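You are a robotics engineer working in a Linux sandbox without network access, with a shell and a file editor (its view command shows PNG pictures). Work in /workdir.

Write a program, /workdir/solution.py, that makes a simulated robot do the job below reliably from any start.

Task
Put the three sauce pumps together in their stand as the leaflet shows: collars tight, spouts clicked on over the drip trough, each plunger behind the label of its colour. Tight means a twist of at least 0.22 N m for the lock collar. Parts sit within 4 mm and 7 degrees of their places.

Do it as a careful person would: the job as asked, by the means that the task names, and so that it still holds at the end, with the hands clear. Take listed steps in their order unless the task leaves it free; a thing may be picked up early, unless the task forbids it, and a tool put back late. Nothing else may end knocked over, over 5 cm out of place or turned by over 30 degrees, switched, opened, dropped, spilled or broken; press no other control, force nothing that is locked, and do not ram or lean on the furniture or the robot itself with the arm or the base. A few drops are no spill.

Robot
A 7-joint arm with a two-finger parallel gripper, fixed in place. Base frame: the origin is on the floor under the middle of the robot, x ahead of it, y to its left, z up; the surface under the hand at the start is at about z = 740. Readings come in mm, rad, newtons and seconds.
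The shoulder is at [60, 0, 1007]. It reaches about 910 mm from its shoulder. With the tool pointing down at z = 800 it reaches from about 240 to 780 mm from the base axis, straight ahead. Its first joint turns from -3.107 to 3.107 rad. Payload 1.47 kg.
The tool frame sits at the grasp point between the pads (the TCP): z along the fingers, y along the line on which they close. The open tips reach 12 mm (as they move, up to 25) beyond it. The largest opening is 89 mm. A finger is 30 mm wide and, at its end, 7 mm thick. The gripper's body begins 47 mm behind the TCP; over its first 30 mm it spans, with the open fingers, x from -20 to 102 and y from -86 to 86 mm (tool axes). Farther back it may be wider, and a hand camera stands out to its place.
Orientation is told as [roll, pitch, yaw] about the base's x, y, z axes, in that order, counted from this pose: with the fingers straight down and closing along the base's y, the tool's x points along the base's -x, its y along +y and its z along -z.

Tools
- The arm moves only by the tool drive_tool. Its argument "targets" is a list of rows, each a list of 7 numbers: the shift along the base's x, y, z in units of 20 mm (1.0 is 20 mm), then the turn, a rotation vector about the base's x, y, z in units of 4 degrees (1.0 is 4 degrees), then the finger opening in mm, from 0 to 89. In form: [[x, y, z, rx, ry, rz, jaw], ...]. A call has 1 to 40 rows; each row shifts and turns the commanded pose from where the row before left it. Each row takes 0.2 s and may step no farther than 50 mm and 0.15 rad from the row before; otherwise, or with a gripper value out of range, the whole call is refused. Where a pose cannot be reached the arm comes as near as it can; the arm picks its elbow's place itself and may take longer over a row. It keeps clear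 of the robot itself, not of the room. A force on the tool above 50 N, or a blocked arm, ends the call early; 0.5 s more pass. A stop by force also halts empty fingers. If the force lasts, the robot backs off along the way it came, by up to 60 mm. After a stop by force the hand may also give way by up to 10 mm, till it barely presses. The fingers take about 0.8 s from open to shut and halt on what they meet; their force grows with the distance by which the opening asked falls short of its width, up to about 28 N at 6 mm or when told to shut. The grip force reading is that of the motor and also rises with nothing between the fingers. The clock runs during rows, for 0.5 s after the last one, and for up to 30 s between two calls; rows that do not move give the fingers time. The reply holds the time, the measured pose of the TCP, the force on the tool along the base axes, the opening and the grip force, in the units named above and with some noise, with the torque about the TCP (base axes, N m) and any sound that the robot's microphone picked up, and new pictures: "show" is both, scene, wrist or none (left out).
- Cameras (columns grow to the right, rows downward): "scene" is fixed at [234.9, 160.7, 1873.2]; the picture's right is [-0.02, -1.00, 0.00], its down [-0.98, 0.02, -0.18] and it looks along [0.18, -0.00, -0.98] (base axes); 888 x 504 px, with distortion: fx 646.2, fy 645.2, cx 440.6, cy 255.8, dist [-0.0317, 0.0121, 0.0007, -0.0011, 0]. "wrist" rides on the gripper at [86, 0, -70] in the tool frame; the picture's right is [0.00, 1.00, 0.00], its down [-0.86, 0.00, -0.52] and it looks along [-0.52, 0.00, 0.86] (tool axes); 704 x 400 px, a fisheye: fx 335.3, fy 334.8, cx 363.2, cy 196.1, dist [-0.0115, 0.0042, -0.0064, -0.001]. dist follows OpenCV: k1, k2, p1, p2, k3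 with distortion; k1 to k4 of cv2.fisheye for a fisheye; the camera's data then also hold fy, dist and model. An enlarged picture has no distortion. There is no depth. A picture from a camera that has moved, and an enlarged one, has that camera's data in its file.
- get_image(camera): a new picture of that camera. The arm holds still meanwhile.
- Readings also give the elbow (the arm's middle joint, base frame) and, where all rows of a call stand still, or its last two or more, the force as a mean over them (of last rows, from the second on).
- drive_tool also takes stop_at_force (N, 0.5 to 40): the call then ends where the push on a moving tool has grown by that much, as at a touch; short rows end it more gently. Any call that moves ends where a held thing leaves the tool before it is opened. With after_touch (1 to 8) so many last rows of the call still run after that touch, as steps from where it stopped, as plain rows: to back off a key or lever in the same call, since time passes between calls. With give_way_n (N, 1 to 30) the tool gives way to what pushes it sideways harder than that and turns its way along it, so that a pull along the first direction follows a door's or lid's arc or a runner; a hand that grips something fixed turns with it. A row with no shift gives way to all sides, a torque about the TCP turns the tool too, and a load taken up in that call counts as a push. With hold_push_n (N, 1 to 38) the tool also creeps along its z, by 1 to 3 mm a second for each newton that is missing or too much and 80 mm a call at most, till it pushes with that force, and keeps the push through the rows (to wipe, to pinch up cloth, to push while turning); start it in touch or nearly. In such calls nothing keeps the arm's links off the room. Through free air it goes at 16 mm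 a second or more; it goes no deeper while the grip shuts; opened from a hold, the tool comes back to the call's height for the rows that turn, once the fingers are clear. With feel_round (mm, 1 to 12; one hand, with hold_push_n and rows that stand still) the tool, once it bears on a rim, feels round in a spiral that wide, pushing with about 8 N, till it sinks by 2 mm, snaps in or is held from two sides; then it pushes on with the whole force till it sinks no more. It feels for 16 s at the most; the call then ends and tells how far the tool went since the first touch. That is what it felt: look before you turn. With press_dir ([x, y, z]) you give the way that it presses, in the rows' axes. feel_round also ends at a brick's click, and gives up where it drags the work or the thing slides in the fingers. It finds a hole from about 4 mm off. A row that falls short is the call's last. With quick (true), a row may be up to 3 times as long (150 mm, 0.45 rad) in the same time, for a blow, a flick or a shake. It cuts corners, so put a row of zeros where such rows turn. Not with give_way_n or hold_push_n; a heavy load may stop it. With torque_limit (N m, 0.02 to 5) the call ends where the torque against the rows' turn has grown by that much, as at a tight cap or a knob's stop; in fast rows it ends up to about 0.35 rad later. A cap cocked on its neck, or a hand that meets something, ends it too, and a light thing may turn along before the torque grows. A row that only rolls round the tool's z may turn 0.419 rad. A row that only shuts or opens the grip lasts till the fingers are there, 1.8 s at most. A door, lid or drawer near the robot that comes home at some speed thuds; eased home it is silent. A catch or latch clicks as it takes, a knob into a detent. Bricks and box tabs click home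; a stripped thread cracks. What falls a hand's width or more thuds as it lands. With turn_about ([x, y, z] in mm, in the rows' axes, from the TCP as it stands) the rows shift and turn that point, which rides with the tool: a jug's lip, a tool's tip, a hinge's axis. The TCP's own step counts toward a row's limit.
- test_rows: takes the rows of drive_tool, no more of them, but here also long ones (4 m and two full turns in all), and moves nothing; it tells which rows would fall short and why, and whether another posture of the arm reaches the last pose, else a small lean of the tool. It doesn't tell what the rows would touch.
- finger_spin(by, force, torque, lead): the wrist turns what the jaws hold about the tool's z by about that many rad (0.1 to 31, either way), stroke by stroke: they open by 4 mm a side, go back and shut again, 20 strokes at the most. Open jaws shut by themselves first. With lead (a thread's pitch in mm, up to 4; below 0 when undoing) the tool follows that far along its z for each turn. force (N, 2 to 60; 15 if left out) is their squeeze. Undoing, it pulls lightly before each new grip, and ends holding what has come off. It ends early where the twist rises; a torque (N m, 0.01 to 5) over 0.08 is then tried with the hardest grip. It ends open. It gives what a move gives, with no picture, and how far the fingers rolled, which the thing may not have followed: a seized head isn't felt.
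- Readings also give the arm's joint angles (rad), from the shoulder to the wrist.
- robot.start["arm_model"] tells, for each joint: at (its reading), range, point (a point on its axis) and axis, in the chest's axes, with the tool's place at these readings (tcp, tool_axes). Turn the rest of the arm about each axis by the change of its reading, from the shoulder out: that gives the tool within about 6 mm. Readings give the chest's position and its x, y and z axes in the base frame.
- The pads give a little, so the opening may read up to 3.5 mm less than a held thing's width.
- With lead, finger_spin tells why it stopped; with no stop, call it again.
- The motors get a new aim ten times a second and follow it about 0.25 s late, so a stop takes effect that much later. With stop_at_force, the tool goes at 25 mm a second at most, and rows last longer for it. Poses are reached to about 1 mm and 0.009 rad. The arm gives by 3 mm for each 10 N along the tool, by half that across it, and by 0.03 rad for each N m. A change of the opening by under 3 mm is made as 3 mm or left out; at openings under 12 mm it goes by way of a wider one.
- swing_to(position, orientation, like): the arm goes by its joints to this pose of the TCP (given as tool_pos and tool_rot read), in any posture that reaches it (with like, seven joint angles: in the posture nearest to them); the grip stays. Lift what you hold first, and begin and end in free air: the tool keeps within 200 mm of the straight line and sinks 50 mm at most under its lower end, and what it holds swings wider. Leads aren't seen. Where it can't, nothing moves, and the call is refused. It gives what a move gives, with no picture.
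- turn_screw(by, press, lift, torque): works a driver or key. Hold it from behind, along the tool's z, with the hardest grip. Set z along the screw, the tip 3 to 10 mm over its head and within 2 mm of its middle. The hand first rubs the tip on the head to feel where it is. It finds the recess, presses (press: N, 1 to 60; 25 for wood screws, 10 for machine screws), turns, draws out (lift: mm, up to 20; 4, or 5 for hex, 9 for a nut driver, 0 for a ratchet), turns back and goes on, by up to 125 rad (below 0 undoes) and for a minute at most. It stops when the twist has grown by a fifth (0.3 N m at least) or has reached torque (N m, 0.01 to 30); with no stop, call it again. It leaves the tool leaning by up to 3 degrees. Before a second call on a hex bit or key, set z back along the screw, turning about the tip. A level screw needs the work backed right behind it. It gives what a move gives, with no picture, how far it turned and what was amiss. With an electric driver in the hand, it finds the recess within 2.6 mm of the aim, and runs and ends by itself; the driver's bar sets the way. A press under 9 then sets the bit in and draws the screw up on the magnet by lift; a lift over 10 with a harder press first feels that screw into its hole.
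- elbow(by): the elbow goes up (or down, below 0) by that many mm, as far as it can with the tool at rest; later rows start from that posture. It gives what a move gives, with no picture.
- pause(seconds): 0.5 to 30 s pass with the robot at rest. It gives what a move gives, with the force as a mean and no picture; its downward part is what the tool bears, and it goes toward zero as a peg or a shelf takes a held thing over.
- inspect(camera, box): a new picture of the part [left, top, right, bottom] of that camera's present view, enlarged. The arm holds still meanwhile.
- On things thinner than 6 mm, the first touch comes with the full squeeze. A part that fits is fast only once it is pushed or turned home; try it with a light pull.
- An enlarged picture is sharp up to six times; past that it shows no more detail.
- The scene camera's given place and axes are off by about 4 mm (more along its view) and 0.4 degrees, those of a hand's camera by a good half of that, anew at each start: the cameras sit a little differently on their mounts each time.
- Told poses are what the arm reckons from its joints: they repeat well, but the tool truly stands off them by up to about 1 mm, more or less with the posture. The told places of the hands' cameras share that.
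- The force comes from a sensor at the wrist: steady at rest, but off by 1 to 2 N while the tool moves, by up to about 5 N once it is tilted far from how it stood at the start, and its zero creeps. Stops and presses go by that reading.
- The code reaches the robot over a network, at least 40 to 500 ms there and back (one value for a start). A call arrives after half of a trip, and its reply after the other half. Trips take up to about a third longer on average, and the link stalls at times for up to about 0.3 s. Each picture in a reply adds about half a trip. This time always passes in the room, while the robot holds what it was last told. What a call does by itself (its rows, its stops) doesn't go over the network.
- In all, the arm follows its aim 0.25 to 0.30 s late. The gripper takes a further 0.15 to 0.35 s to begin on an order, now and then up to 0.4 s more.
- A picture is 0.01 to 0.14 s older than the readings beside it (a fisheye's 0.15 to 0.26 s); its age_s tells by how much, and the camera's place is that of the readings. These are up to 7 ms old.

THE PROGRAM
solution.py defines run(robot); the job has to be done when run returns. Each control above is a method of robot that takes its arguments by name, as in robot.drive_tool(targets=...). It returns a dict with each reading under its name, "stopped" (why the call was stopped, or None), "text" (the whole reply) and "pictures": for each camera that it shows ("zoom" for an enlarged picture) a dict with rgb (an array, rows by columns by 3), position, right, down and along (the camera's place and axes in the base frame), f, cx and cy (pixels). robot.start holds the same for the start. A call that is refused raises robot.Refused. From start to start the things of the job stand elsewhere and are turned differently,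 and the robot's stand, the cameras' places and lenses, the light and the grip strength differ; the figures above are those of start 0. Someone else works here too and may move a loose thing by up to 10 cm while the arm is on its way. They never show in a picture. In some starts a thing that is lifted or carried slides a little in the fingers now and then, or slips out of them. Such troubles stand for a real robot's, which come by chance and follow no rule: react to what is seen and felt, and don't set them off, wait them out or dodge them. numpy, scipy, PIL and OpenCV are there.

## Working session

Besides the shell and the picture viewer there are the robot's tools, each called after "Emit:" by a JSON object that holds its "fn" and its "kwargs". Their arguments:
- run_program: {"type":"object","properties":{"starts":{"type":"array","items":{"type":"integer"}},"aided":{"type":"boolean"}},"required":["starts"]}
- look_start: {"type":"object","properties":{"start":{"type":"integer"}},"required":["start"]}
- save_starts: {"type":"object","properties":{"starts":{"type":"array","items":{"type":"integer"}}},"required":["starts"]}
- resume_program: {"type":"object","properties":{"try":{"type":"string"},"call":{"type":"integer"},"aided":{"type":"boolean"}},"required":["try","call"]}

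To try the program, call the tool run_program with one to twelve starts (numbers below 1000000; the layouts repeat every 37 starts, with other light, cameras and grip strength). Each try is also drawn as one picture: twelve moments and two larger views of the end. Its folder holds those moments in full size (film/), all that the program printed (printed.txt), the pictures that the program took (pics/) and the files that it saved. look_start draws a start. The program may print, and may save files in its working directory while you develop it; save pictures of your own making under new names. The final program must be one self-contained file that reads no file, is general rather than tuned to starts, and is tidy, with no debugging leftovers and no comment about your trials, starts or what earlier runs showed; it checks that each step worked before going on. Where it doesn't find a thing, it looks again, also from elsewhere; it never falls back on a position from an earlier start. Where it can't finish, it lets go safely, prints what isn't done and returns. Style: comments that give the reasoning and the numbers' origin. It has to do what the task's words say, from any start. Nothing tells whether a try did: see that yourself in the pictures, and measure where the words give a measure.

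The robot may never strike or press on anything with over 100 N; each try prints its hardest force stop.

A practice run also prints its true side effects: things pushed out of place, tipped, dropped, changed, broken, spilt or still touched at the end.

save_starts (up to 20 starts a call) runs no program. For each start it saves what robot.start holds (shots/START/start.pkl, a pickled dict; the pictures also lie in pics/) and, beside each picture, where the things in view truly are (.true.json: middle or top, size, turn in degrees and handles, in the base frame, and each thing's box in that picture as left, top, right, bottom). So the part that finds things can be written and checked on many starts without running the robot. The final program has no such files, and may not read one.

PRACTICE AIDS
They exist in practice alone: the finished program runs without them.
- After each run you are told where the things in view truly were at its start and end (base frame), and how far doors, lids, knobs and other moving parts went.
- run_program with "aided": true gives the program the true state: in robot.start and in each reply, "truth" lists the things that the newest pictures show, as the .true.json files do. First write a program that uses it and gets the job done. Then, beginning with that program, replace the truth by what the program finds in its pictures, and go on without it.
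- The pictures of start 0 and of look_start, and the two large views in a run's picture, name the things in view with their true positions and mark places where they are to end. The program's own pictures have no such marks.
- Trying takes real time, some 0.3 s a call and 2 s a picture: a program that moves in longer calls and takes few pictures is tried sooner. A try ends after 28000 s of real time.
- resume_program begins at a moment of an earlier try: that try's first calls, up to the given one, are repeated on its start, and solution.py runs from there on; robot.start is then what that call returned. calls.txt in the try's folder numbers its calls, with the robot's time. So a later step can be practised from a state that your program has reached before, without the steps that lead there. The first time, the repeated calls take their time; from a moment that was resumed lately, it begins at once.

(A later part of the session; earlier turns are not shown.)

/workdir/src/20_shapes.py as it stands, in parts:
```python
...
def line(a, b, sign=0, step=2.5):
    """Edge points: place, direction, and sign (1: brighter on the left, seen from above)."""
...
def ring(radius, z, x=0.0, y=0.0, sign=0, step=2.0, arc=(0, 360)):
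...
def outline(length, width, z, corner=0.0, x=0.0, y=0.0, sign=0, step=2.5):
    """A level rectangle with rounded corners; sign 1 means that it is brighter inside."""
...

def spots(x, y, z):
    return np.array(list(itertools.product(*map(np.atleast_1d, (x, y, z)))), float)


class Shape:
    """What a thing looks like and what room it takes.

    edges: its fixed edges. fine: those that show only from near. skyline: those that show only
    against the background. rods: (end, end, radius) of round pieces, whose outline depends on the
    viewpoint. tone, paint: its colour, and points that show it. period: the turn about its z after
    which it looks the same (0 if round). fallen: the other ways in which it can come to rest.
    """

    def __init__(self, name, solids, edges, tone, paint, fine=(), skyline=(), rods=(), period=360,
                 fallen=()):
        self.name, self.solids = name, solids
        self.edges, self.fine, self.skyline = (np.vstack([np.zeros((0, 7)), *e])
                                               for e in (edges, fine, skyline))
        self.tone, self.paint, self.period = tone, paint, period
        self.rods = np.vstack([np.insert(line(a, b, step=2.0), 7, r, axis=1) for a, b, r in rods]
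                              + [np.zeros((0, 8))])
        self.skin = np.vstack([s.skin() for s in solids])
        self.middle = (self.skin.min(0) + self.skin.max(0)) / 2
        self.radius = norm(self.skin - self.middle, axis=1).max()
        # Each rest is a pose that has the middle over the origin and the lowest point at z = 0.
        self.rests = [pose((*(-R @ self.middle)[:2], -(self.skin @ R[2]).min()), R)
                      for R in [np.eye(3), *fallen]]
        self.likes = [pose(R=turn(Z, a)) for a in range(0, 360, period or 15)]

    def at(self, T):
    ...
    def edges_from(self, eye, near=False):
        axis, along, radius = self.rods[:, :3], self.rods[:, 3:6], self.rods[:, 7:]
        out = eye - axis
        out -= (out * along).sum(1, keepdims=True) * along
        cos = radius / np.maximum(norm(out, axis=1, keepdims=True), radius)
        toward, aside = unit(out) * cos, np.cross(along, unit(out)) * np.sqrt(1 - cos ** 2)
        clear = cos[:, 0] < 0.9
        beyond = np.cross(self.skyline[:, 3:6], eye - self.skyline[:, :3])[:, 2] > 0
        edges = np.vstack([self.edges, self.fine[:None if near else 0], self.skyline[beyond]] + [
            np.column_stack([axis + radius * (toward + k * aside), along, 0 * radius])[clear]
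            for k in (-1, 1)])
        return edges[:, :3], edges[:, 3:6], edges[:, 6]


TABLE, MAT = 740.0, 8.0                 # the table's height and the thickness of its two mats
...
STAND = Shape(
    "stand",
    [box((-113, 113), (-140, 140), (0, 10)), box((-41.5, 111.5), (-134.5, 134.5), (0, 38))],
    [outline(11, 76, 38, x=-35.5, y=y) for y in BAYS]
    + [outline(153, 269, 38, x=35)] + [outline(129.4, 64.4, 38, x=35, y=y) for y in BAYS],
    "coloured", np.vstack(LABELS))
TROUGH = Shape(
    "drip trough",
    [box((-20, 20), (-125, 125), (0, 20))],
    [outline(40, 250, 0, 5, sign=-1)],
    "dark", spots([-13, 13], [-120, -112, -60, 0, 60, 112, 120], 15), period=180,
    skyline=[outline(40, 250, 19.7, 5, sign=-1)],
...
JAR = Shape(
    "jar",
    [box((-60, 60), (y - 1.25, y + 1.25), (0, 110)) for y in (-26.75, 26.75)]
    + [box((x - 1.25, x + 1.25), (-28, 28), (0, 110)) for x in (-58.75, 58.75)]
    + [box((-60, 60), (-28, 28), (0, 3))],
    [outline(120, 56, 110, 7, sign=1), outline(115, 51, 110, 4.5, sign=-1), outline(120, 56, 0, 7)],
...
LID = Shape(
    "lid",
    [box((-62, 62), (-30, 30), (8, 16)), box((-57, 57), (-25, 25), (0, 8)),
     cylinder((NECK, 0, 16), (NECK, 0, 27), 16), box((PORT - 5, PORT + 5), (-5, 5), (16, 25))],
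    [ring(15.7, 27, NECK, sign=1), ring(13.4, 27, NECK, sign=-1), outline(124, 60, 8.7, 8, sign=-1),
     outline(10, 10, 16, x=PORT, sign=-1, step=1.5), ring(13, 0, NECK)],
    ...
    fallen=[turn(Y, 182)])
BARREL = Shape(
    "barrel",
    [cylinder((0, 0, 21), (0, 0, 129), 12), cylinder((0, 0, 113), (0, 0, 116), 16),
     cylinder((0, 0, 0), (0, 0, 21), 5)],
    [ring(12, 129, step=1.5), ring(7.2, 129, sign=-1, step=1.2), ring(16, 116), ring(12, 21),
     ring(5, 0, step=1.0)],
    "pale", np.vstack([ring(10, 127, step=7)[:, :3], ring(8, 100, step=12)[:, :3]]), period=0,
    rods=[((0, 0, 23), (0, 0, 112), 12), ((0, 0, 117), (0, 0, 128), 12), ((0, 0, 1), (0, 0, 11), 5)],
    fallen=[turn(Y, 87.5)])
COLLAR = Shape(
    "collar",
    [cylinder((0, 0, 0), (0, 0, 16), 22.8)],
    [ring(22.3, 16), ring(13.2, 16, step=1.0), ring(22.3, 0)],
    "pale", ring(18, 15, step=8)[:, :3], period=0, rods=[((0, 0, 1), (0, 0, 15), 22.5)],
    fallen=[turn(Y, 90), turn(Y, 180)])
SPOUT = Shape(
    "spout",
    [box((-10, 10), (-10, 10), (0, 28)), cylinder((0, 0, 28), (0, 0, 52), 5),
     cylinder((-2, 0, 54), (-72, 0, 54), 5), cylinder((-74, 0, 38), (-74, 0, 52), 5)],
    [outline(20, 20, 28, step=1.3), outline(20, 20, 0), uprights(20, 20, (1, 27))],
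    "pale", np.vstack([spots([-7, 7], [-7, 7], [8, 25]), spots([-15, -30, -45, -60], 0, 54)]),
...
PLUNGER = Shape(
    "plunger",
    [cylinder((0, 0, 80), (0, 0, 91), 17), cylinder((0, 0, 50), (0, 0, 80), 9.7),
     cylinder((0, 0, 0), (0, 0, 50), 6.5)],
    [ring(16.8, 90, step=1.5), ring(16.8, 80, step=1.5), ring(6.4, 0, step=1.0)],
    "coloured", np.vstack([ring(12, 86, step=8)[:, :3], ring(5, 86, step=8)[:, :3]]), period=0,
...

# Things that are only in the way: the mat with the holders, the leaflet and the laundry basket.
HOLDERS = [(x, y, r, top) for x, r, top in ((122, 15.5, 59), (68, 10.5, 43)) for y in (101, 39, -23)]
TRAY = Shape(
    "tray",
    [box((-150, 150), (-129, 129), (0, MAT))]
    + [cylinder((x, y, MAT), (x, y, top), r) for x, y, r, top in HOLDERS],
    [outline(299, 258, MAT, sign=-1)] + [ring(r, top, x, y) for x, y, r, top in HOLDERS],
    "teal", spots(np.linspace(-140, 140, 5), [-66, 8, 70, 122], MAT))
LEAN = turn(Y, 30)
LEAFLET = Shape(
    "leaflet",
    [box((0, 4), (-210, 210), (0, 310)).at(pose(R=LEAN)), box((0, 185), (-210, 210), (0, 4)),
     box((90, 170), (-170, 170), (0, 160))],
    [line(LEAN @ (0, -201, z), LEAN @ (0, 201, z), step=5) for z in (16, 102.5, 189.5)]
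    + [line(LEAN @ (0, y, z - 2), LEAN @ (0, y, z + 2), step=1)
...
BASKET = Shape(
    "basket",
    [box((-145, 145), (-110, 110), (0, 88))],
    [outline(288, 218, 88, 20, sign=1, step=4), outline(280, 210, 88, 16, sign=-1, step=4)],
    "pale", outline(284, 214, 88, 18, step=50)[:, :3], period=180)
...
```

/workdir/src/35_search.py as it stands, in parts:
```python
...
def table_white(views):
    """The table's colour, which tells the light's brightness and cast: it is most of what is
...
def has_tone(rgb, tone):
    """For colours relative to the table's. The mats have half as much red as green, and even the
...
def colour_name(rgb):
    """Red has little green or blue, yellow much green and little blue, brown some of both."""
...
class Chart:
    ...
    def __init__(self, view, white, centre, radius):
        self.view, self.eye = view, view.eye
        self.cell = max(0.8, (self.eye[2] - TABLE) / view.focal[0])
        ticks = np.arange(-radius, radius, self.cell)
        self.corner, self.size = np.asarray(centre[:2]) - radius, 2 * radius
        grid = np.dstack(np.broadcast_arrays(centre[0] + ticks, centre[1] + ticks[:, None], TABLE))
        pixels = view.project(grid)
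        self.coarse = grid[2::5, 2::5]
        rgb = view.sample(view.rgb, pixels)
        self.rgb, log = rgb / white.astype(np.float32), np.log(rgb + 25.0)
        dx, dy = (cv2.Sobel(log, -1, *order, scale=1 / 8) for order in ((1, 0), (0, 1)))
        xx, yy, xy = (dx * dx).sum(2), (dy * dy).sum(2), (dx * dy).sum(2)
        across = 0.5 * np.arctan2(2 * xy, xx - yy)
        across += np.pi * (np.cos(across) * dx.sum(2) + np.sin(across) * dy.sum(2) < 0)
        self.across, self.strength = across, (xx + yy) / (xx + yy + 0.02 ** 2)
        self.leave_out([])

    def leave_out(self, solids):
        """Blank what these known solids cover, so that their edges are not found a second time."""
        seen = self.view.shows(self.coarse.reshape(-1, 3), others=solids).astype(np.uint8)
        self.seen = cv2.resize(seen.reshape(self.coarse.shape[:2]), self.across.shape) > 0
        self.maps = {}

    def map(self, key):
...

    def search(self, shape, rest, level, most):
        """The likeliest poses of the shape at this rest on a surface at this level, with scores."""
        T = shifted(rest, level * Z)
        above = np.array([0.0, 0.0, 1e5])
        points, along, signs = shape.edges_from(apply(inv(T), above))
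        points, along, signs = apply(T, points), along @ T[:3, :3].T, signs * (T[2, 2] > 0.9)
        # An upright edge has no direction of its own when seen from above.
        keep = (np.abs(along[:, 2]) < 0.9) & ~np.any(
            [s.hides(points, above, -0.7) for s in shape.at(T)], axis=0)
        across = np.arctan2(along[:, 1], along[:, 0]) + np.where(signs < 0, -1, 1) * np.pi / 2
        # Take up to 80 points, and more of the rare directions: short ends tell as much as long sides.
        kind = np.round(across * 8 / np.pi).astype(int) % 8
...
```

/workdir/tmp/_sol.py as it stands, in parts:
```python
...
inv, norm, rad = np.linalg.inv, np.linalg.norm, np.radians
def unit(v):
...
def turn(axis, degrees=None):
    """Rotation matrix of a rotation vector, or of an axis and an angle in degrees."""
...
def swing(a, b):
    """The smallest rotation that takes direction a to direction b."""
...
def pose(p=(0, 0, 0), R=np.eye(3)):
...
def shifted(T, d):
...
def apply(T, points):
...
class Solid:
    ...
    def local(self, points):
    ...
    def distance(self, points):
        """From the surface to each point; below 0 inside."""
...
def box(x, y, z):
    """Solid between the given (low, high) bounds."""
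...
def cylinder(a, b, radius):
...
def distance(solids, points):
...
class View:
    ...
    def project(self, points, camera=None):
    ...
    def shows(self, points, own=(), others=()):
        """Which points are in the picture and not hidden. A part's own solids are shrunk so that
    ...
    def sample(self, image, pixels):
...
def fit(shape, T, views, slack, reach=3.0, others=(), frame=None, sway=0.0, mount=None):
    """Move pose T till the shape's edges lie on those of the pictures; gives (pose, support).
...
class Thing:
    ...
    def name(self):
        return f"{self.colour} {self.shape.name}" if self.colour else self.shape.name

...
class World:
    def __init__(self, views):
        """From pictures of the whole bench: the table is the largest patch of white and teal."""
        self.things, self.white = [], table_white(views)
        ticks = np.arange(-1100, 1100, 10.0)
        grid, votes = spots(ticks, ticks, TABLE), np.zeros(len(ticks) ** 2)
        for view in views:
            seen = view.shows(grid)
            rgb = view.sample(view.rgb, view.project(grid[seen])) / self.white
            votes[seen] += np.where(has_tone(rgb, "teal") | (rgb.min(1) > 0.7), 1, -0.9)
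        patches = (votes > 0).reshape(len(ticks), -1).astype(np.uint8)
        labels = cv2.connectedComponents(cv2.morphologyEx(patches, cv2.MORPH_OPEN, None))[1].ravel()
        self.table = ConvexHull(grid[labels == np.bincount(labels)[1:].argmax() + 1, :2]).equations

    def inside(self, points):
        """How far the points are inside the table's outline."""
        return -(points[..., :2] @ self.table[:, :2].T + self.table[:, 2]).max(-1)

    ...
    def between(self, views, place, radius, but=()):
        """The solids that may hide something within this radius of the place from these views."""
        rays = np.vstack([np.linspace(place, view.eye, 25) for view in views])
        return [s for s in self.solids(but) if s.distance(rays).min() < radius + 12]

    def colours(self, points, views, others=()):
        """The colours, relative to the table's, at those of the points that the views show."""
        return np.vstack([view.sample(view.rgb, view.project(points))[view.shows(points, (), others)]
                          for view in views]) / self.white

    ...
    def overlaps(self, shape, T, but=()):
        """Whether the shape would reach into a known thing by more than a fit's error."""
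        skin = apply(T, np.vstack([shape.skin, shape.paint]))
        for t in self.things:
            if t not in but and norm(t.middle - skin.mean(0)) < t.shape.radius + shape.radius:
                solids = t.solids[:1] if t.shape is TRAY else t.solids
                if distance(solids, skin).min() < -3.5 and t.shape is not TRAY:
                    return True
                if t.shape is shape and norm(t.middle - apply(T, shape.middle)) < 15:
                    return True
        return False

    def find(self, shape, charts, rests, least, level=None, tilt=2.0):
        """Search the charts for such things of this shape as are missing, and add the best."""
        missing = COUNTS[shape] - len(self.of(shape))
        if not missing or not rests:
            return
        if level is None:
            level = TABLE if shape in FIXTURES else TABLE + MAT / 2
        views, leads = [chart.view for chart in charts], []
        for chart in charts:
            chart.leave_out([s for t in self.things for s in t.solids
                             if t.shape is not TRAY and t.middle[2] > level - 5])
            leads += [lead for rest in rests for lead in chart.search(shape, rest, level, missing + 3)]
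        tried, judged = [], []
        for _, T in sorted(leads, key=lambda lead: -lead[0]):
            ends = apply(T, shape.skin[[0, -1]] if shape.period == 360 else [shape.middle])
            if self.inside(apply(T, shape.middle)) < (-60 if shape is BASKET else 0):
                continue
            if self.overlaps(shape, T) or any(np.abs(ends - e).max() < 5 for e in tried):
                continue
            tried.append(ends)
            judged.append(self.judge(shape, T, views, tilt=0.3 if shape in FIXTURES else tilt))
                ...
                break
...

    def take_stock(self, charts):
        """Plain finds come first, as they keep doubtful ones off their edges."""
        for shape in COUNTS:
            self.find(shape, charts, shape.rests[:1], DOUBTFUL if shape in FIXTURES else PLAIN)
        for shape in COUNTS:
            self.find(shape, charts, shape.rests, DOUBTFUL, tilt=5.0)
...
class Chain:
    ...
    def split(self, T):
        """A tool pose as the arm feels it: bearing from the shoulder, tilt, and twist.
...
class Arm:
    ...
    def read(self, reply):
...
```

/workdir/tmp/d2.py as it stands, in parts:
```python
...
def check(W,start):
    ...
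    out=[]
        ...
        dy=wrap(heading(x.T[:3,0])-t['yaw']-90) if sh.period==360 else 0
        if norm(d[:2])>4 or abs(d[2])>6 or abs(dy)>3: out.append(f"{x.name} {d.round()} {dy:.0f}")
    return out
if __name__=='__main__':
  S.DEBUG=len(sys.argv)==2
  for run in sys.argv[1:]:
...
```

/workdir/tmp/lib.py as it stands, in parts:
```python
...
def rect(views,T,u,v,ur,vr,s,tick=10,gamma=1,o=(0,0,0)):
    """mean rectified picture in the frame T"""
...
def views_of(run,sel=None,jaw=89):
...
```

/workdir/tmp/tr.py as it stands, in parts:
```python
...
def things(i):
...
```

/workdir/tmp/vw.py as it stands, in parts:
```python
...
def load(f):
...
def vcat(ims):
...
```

```bash
cd /workdir; python3 - <<'E'
import re
p='src/20_shapes.py'; s=open(p).read()
s=s.replace('''# Things that are only in the way: the mat with the holders, the leaflet and the laundry basket.
''','''# Things that are only in the way: two mats, one of them with holders, the leaflet and a basket.
''')
s=s.replace('''LEAN = turn(Y, 30)
''','''PLAIN_MAT = Shape(
    "mat",
    [box((-149, 149), (-130, 130), (0, MAT))],
    [outline(298, 260, MAT, sign=-1)],
    "teal", spots(np.linspace(-140, 140, 7), np.linspace(-122, 122, 7), MAT), period=180)
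LEAN = turn(Y, 30)
''')
s=s.replace('''        self.likes = [pose(R=turn(Z, a)) for a in range(0, 360, period or 15)]''','''        self.likes = np.array([pose(R=turn(Z, a)) for a in range(0, 360, period or 15)])''')
open(p,'w').write(s)
p='src/35_search.py'; s=open(p).read()
s=s.replace("self.coarse = grid[2::5, 2::5]","self.coarse = grid[2::5, 2::5].copy()")
open(p,'w').write(s)
E
cat > src/40_world.py <<'E'


# ---------------------------------------------------------------------------------------------
# What is known to be where.
# ---------------------------------------------------------------------------------------------

MATS = (TRAY, PLAIN_MAT)
FIXTURES = (STAND, TRAY, LEAFLET, BASKET, PLAIN_MAT)
COUNTS = {STAND: 1, TRAY: 1, LEAFLET: 1, BASKET: 1,
          JAR: 3, LID: 3, PLAIN_MAT: 1, TROUGH: 1, PLUNGER: 3, BARREL: 3, COLLAR: 3, SPOUT: 3}
PLAIN, DOUBTFUL = 0.5, 0.35             # scores of a thing that is plainly, or perhaps, there
TABLE_TOP = box((-2000, 2000), (-2000, 2000), (TABLE - 100, TABLE))


class Thing:
    def __init__(self, shape, T, colour=None):
        self.shape, self.T, self.colour = shape, T, colour
        self.seat = None                # where it has been put in
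        self.fast = False               # screwed tight or clicked on

    @property
    def name(self):
        return f"{self.colour} {self.shape.name}" if self.colour else self.shape.name

    @property
    def middle(self):
        return apply(self.T, self.shape.middle)

    @property
    def skin(self):
        return apply(self.T, self.shape.skin)

    @property
    def solids(self):
        return self.shape.at(self.T)


class World:
    def __init__(self, views):
        """From pictures of the whole bench: the table is the largest patch of white and teal."""
        self.things, self.held, self.white = [], None, table_white(views)
        ticks = np.arange(-1100, 1100, 10.0)
        grid, votes = spots(ticks, ticks, TABLE), np.zeros(len(ticks) ** 2)
        for view in views:
            seen = view.shows(grid)
            rgb = view.sample(view.rgb, view.project(grid[seen])) / self.white
            votes[seen] += np.where(has_tone(rgb, "teal") | (rgb.min(1) > 0.7), 1, -0.9)
        patches = (votes > 0).reshape(len(ticks), -1).astype(np.uint8)
        labels = cv2.connectedComponents(cv2.morphologyEx(patches, cv2.MORPH_OPEN, None))[1].ravel()
        self.table = ConvexHull(grid[labels == np.bincount(labels)[1:].argmax() + 1, :2]).equations

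    def inside(self, points):
        """How far the points are inside the table's outline."""
        return -(points[..., :2] @ self.table[:, :2].T + self.table[:, 2]).max(-1)

    def of(self, *shapes):
        return [t for t in self.things if t.shape in shapes]

    def on(self, base):
        return [t for t in self.things if t.seat and t.seat.base is base]

    def solids(self, but=()):
        return [s for t in self.things if t not in but and t is not self.held for s in t.solids]

    def move(self, thing, T):
        """Note a thing's new pose; what sits on it goes along."""
        for t in self.on(thing):
            self.move(t, T @ inv(thing.T) @ t.T)
        thing.T = T

    def forget(self, thing):
        for t in self.on(thing):
            self.forget(t)
        self.things.remove(thing)

    def rested(self, shape, T):
        """The pose raised or lowered till the shape just stands on the table or on a mat."""
        skin = apply(T, shape.skin)
        mats = [t.solids[0] for t in self.of(*MATS) if shape not in FIXTURES]
        on_mat = distance(mats, skin * [1, 1, 0] + (TABLE + MAT / 2) * Z) < -3
        return shifted(T, (TABLE + MAT * on_mat - skin[:, 2]).max() * Z)

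    def between(self, views, place, radius, but=()):
        """The solids that may hide something within this radius of the place from these views."""
        rays = np.vstack([np.linspace(place, view.eye, 25) for view in views])
        return [s for s in self.solids(but) if s.distance(rays).min() < radius + 12]

    def colours(self, points, views, others=()):
        """The colours, relative to the table's, at those of the points that the views show."""
        return np.vstack([view.sample(view.rgb, view.project(points))[view.shows(points, (), others)]
                          for view in views]) / self.white

    def judge(self, shape, T, views, shift=5.0, rise=0.7, tilt=2.0, reach=4.0, but=()):
        """Fit the shape near pose T; gives the pose, and a score by its edges and its colour, or
        None if too little of it is in view."""
        others = self.between(views, apply(T, shape.middle), shape.radius, but)
        if shape in MATS:
            others = [s for s in others if s.T[2, 3] > TABLE + MAT]
        views = [v for v in views if v.shows(apply(T, shape.paint), (), others).mean() > 0.35]
        if not views:
            return T, None
        slack = [shift, shift, rise, tilt, tilt, 5.0]
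        T, support = fit(shape, T, views, slack, reach, others, sway=0.2 * (len(views) > 1))
        colours = self.colours(apply(T, shape.paint), views, others)
        return T, support * (has_tone(colours, shape.tone).mean() if len(colours) else 0.0)

    def overlaps(self, shape, T):
        """Whether the shape would reach into a known thing by more than a fit's error."""
        skin, middle = apply(T, np.vstack([shape.skin, shape.paint])), apply(T, shape.middle)
        for t in self.things:
            if t is self.held or (t.shape in MATS) != (shape in MATS):
                continue
            gap = norm(t.middle - middle)
            if gap < t.shape.radius + shape.radius and distance(t.solids, skin).min() < -3.5:
                return True
            if gap < (200 if shape in MATS else 15) and (t.shape is shape or shape in MATS):
                return True
        return False

    def find(self, shape, charts, rests, least, level=None, tilt=2.0):
        """Search the charts for such things of this shape as are missing, and add the best.
        Without a level they stand on the table or on a mat."""
        missing = COUNTS[shape] - len(self.of(shape))
        if not missing:
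            return
        height = level or (TABLE if shape in FIXTURES else TABLE + MAT / 2)
        views, leads = [chart.view for chart in charts], []
        known = [s for t in self.things if t.shape not in MATS and t is not self.held
                 for s in t.solids if s.T[2, 3] > height - 5]
        for chart in charts:
            leads += chart.search(shape, rests, height, known, missing + 3)
        tried, judged = [], []
        for _, T in sorted(leads, key=lambda lead: -lead[0]):
            T = T if level else self.rested(shape, T)
            ends = apply(T, shape.skin[[0, -1]] if shape.period == 360 else [shape.middle])
            if self.inside(apply(T, shape.middle)) < (-60 if shape is BASKET else 0):
                continue
            if self.overlaps(shape, T) or any(np.abs(ends - e).max() < 5 for e in tried):
                continue
            tried.append(ends)
            judged.append(self.judge(shape, T, views, tilt=0.3 if shape in FIXTURES else tilt))
            if len(judged) >= 3 * missing + 3:
                break
        for T, score in sorted(judged, key=lambda result: -(result[1] or 0)):
            if missing and (score or 0) > least and not self.overlaps(shape, T):
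                colours = self.colours(apply(T, shape.paint), views, self.solids())
                self.things.append(Thing(shape, T, colour_name(colours) if shape is PLUNGER else None))
                missing -= 1
                log("found", self.things[-1].name, self.things[-1].middle, T[2, 2], score) #DBG

    def take_stock(self, charts):
        """Plain finds come first, as they keep doubtful ones off their edges."""
        for shape in COUNTS:
            self.find(shape, charts, shape.rests[:1], DOUBTFUL if shape in FIXTURES else PLAIN,
                      tilt=0.5)
        for shape in COUNTS:
            self.find(shape, charts, shape.rests, DOUBTFUL, tilt=5.0)
E
cat > src/15_debug.py <<'E'
import pickle, time #DBG
LOG = {"on": True, "looks": [], "t": 0.0, "n": 0} #DBG
def log(*items): #DBG
    if LOG["on"]: print("[%.0f p%d]" % (LOG["t"], LOG["n"]), *[np.round(x, 1).tolist() if isinstance(x, np.ndarray) else round(float(x), 2) if isinstance(x, (float, np.floating)) else x for x in items], file=open("log.txt", "a") if LOG["on"] is True else None, flush=True) #DBG
E
python3 - <<'E'
p='/workdir/src/35_search.py'; s=open(p).read()
s=s.replace('''        self.across, self.strength = across, (xx + yy) / (xx + yy + 0.02 ** 2)
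        self.leave_out([])

    def leave_out(self, solids):
        """Blank what these known solids cover, so that their edges are not found a second time."""
        seen = self.view.shows(self.coarse.reshape(-1, 3), others=solids).astype(np.uint8)
        self.seen = cv2.resize(seen.reshape(self.coarse.shape[:2]), self.across.shape) > 0
        self.maps = {}
''','''        self.across, self.strength = across, (xx + yy) / (xx + yy + 0.02 ** 2)
        self.seen, self.maps = None, {}
''')
s=s.replace('''    def search(self, shape, rest, level, most):
        """The likeliest poses of the shape at this rest on a surface at this level, with scores."""
        T = shifted(rest, level * Z)
''','''    def search(self, shape, rests, level, known, most):
        """The likeliest poses of the shape at each rest on a surface at this level, with scores.
        What the known solids cover is blanked, so that their edges are not found a second time."""
        seen = self.view.shows(self.coarse.reshape(-1, 3), others=known).astype(np.uint8)
        self.seen = cv2.resize(seen.reshape(self.coarse.shape[:2]), self.across.shape) > 0
        found = [lead for rest in rests for lead in self.slide(shape, shifted(rest, level * Z), most)]
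        self.maps.clear()
        return found

    def slide(self, shape, T, most):
        """Try the shape in pose T at every place and turn."""
''')
open(p,'w').write(s)
E
sed -i 's/S.DEBUG=len(sys.argv)==2/S.LOG["on"]=2 if len(sys.argv)==2 else False/' tmp/d2.py
python3 tmp/d2.py 012_start19;  python3 tmp/d2.py 012_start{1,3,4,16,22}
```

```text
[0 p0] found stand [340.8, 356.9, 758.3] 1.0 0.69
[0 p0] found tray [540.7, 139.3, 770.8] 1.0 0.58
[0 p0] found leaflet [545.9, 549.1, 875.1] 1.0 0.87
[0 p0] found basket [910.5, 89.0, 785.4] 1.0 0.71
[0 p0] found jar [214.2, 553.4, 796.2] 1.0 0.65
[0 p0] found jar [151.7, 614.7, 796.3] 1.0 0.62
[0 p0] found jar [94.2, 695.3, 795.9] 1.0 0.59
[0 p0] found lid [110.6, 445.7, 755.0] 1.0 0.7
[0 p0] found lid [47.5, 506.9, 754.5] 1.0 0.64
[0 p0] found lid [-16.0, 568.6, 754.6] 1.0 0.6
[0 p0] found mat [99.4, 560.8, 744.1] 1.0 0.42
[0 p0] found drip trough [610.1, 70.6, 750.7] 1.0 0.75
[0 p0] found red plunger [516.7, 259.1, 793.9] 1.0 0.93
[0 p0] found yellow plunger [560.5, 214.8, 786.2] 1.0 0.67
[0 p0] found brown plunger [604.8, 170.5, 786.3] 1.0 0.62
[0 p0] found barrel [598.7, 253.6, 805.0] 1.0 0.77
[0 p0] found collar [432.3, 86.4, 755.6] 1.0 0.92
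[0 p0] found collar [388.7, 130.4, 755.7] 1.0 0.9
[0 p0] found collar [474.1, 45.2, 748.0] 1.0 0.78
[0 p0] found spout [454.2, 195.2, 777.4] 1.0 0.81
[0 p0] found spout [498.2, 150.6, 769.5] 1.0 0.72
[0 p0] found spout [541.6, 107.7, 769.5] 1.0 0.62
[0 p0] found barrel [676.0, 307.4, 753.6] 0.03 0.69
[0 p0] found barrel [799.3, 304.5, 753.9] 0.04 0.67
012_start19 22s {} ['jar [-2.  2. -7.] 0', 'jar [-0.  2. -7.] 0', 'jar [-1.  1. -7.] 0', 'lid [ 0.  1. -7.] -1', 'lid [ 0.  2. -6.] -0', 'barrel [-0.  1. -7.] 0', 'yellow plunger [-1.  1. -8.] 0', 'barrel [-4. -3. -0.] 0', 'brown plunger [-0. -1. -8.] 0', 'drip trough [ 0.  2. -7.] 0']
231 MB
012_start1 26s {} ['jar [ 0.  1. -7.] 0', 'jar [-1.  1. -6.] 0', 'lid [-1.  1. -6.] -0', 'lid [-1.  1. -6.] 0', 'red plunger [-0. -0. -7.] 0', 'yellow plunger [-0.  1. -8.] 0', 'brown plunger [-0. -0. -8.] 0', 'drip trough [-0. -1. -7.] 0']
012_start3 23s {} ['jar [-1.  4. -7.] 0', 'jar [-0.  3. -6.] 0', 'jar [-0.  3. -7.] 0', 'lid [-1.  3. -6.] -0', 'lid [-0.  3. -6.] 1', 'barrel [ 0.  2. -7.] 0', 'yellow plunger [ 0.  2. -7.] 0', 'lid [ 0.  3. -6.] 0', 'barrel [ 1.  2. -7.] 0', 'brown plunger [-0.  1. -8.] 0', 'spout [-1.  2. -6.] 1']
012_start4 20s {} ['jar [ 1.  1. -7.] 0', 'jar [ 0. -0. -7.] 0', 'jar [ 1.  0. -7.] 0', 'lid [ 1. -0. -6.] -0', 'lid [-0.  0. -6.] -0', 'brown plunger [ 1. -1. -7.] 0', 'drip trough [ 3. -3. -9.] 0']
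012_start16 33s {} ['jar [-1. -0. -7.] 0', 'jar [-1. -1. -7.] 0', 'lid [-2. -1. -6.] -0', 'barrel [-0. -0. -7.] 0', 'red plunger [-1. -0. -8.] 0', 'yellow plunger [-0. -1. -7.] 0', 'barrel [-4. -3. -0.] 0', 'brown plunger [-0. -0. -8.] 0', 'drip trough [-1.  0. -8.] 0']
012_start22 22s {} ['jar [ 2.  9. -7.] 0', 'jar [-2.  3. -7.] 0', 'jar [-2.  3. -7.] 0', 'lid [-2.  1. -7.] -0', 'lid [-2.  2. -6.] 0', 'red plunger [ 0.  1. -8.] 0', 'barrel [-1.  2. -7.] 0', 'yellow plunger [-1.  1. -7.] 0', 'lid [-1.  2. -6.] 0', 'brown plunger [-1.  0. -8.] 0', 'drip trough [-1.  1. -8.] 0', 'spout [-2.  2. -6.] 1']
333 MB
```

```bash
cd /workdir; cat > tmp/a.py <<'E'
from lib import *
from tr import things
ims=[]
for run,st in (('012_start19',19),('012_start16',16)):
    V=views_of(run,slice(0,6)); fx=np.load(f'tmp/fix_{run}.npy')
    for v in V: v.camera=v.told@fx
    for n,T,c in pickle.load(open(f'tmp/world_{run}.pkl','rb')):
        if n=='barrel' and T[2,2]<.5:
            m=apply(T,BARREL.middle)
            v=min(V,key=lambda v:norm(v.eye-m))
            ims.append(rect([v],T,Z,Y,(-20,150),(-30,30),7,10,2.5))
            print(m,[ (t['centre'],t['size'],t['yaw']) for t in things(st) if 'barrel' in t['name']])
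cv2.imwrite('tmp/m1.png',vcat(ims))
E
python3 tmp/a.py
```

```text
[675.95 307.43 753.59] [([677.0, 310.0, 754.0], [32.0, 32.0, 129.0], -30.0), ([599.0, 253.0, 812.0], [32.0, 32.0, 129.0], -45.0), ([803.0, 307.0, 754.0], [32.0, 32.0, 129.0], -46.0)]
[799.32 304.47 753.89] [([677.0, 310.0, 754.0], [32.0, 32.0, 129.0], -30.0), ([599.0, 253.0, 812.0], [32.0, 32.0, 129.0], -45.0), ([803.0, 307.0, 754.0], [32.0, 32.0, 129.0], -46.0)]
[773.28 327.57 753.75] [([590.0, 332.0, 812.0], [32.0, 32.0, 129.0], -45.0), ([781.0, 255.0, 804.0], [32.0, 32.0, 129.0], 165.0), ([777.0, 331.0, 754.0], [32.0, 32.0, 129.0], -41.0)]
```

View /workdir/tmp/m1.png

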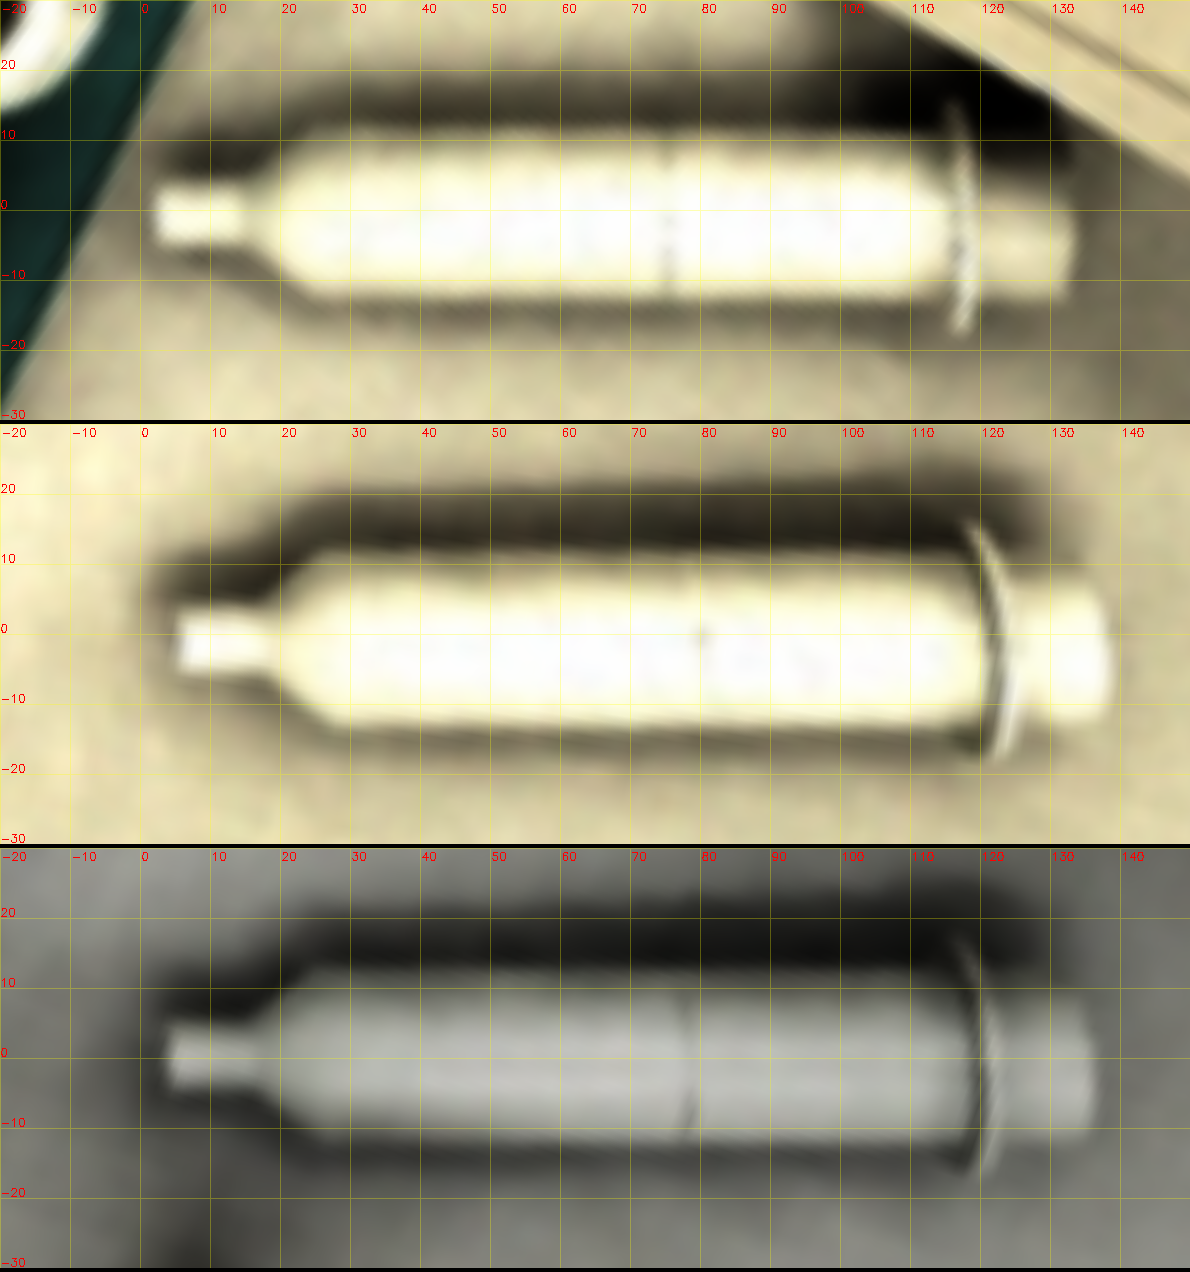

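```bash
cd /workdir; python3 - <<'E'
p='src/20_shapes.py'; s=open(p).read()
s=s.replace('''def spots(x, y, z):''','''def rod(a, b, radius, far_radius=None):
    """Points along a round piece: place, direction, radius, and how the radius grows."""
    points = line(a, b, step=2.0 if far_radius is None else 0.8)[:, :6]
    slope = 0.0 if far_radius is None else (far_radius - radius) / norm(np.subtract(b, a))
    radii = radius + slope * norm(points[:, :3] - a, axis=1)
    return np.column_stack([points, radii, slope + 0 * radii])


def spots(x, y, z):''')
s=s.replace('''    against the background. rods: (end, end, radius) of round pieces, whose outline depends on the
    viewpoint. tone, paint: its colour, and points that show it. period: the turn about its z after
    which it looks the same (0 if round). fallen: the other ways in which it can come to rest.
''','''    against the background. rods: round pieces, whose outline depends on the viewpoint. tone, paint:
    its colour, and points that show it. period: the turn about its z after which it looks the same
    (0 if round). fallen: the other ways in which it can come to rest.
''')
s=s.replace('''        self.rods = np.vstack([np.insert(line(a, b, step=2.0), 7, r, axis=1) for a, b, r in rods]
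                              + [np.zeros((0, 8))])
''','''        self.rods = np.vstack([np.zeros((0, 8)), *(rod(*r) for r in rods)])
''')
old=s[s.index("        axis, along, radius = self.rods"):s.index("        return edges[:, :3], edges[:, 3:6]")]
new='''        axis, along, radius, slope = np.split(self.rods, [3, 6, 7], axis=1)
        ahead = ((eye - axis) * along).sum(1, keepdims=True)
        out = eye - axis - ahead * along
        cos = np.clip((radius + slope * ahead) / (norm(out, axis=1, keepdims=True) + 1e-9), -1, 1)
        toward, aside = unit(out) * cos, np.cross(along, unit(out)) * np.sqrt(1 - cos ** 2)
        outlines = [np.column_stack([axis + radius * side, unit(along + slope * side), 0 * radius])
                    [np.abs(cos[:, 0]) < 0.9] for side in (toward - aside, toward + aside)]
        beyond = np.cross(self.skyline[:, 3:6], eye - self.skyline[:, :3])[:, 2] > 0
        edges = np.vstack([self.edges, self.fine[:None if near else 0], self.skyline[beyond], *outlines])
'''
s=s.replace(old,new)
old=s[s.index("BARREL = Shape("):s.index("COLLAR = Shape(")]
new='''BARREL = Shape(
    "barrel",
    [cylinder((0, 0, 22), (0, 0, 129), 12), cylinder((0, 0, 113), (0, 0, 116), 16),
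     cylinder((0, 0, 17), (0, 0, 22), 8), cylinder((0, 0, 0), (0, 0, 17), 4.3)],
    [ring(12, 129, step=1.5), ring(7.2, 129, sign=-1, step=1.2), ring(16, 116), ring(16, 113, step=3),
     ring(4.3, 0, step=0.8)],
    "pale", np.vstack([ring(10, 127, step=7)[:, :3], ring(8, 100, step=12)[:, :3]]), period=0,
    rods=[((0, 0, 24), (0, 0, 112), 12), ((0, 0, 117), (0, 0, 128), 12), ((0, 0, 1), (0, 0, 11), 4.3),
          ((0, 0, 13), (0, 0, 21.5), 5, 11.3)],
    fallen=[turn(Y, 87.5)])
'''
s=s.replace(old,new)
open(p,'w').write(s)

p='src/40_world.py'; s=open(p).read()
old=s[s.index("    def rested(self"):s.index("    def between(")]
new='''    def rested(self, shape, T):
        """The pose raised or lowered till the shape just stands on the table or on a mat."""
        skin = apply(T, shape.skin)
        ground = np.full(len(skin), TABLE)
        for mat in (t.solids[0] for t in self.of(*MATS)):
            ground[(np.abs(mat.local(skin)) < mat.half - 3)[:, :2].all(1)] = TABLE + MAT
        return shifted(T, (ground - skin[:, 2]).max() * Z)

'''
s=s.replace(old,new)
s=s.replace('''            T = T if level else self.rested(shape, T)
''','')
s=s.replace('''    def overlaps(self''','''    def refine(self, thing, views, loosely=True):
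        """Fit a loose thing anew and give its score. Most likely it stands squarely on the table
        or on a mat; a pose that leans or is higher up has to suit the pictures clearly better."""
        shape, but = thing.shape, [thing]
        rest = max(shape.rests, key=lambda rest: rest[2, :3] @ thing.T[2, :3])
        R = swing(thing.T[:3, :3] @ rest[2, :3], Z) @ thing.T[:3, :3]
        square = self.rested(shape, pose(thing.middle - R @ shape.middle, R))
        starts = [square]
        if rest[2, 2] < 0.5 and not shape.period:           # few edges place a lying rod lengthwise
            starts += [square @ pose(d * Z) for d in (-5, 5)]
        results = [self.judge(shape, T, views, 3.0, 0.7, 0.4, but=but) for T in starts]
        T, score = max(results, key=lambda result: result[1] or 0)
        for start in (T, thing.T) if loosely and score is not None else ():
            loose, better = self.judge(shape, start, views, 3.0, 4.0, 5.0, but=but)
            if (better or 0) > score + 0.05:
                T, score = loose, better - 0.05
        if (score or 0) > DOUBTFUL:
            thing.T = max(T, shifted(self.rested(shape, T), -1.0 * Z), key=lambda T: T[2, 3])
        return score

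    def overlaps(self''')
s=s.replace('''            self.find(shape, charts, shape.rests[:1], DOUBTFUL if shape in FIXTURES else PLAIN,
                      tilt=0.5)
''','''            self.find(shape, charts, shape.rests[:1], DOUBTFUL if shape in FIXTURES else PLAIN)
''')
s=s.replace('''            self.find(shape, charts, shape.rests, DOUBTFUL, tilt=5.0)
''','''            self.find(shape, charts, shape.rests, DOUBTFUL, tilt=5.0)
        for thing in self.loose():
            self.refine(thing, [chart.view for chart in charts])
''')
s=s.replace('''    def on(self, base):''','''    def loose(self):
        return [t for t in self.things if t.shape not in FIXTURES and not t.seat and t is not self.held]

    def on(self, base):''')
open(p,'w').write(s)
E
sed -i 's/abs(d\[2\])>6/abs(d[2])>2.5/; s/norm(d\[:2\])>4/norm(d[:2])>3/' tmp/d2.py
python3 tmp/d2.py 012_start{1,3,4,16,19,22}
```

```text
012_start1 29s {} []
012_start3 25s {} ['jar [-1.  3. -0.] 0', 'jar [-1.  3. -0.] 0', 'lid [1. 3. 7.] 0', 'drip trough [-1.  3. -0.] 0']
012_start4 24s {} ['lid [ 1. -0.  6.] -0', 'yellow plunger [ 1. -1.  6.] 0', 'drip trough [ 2. -3. -0.] 0']
012_start16 29s {} []
012_start19 26s {} ['lid [1. 2. 5.] -0']
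012_start22 22s {} ['jar [ 1.  5. -1.] 0', 'lid [-1.  3.  6.] 0']
337 MB
```

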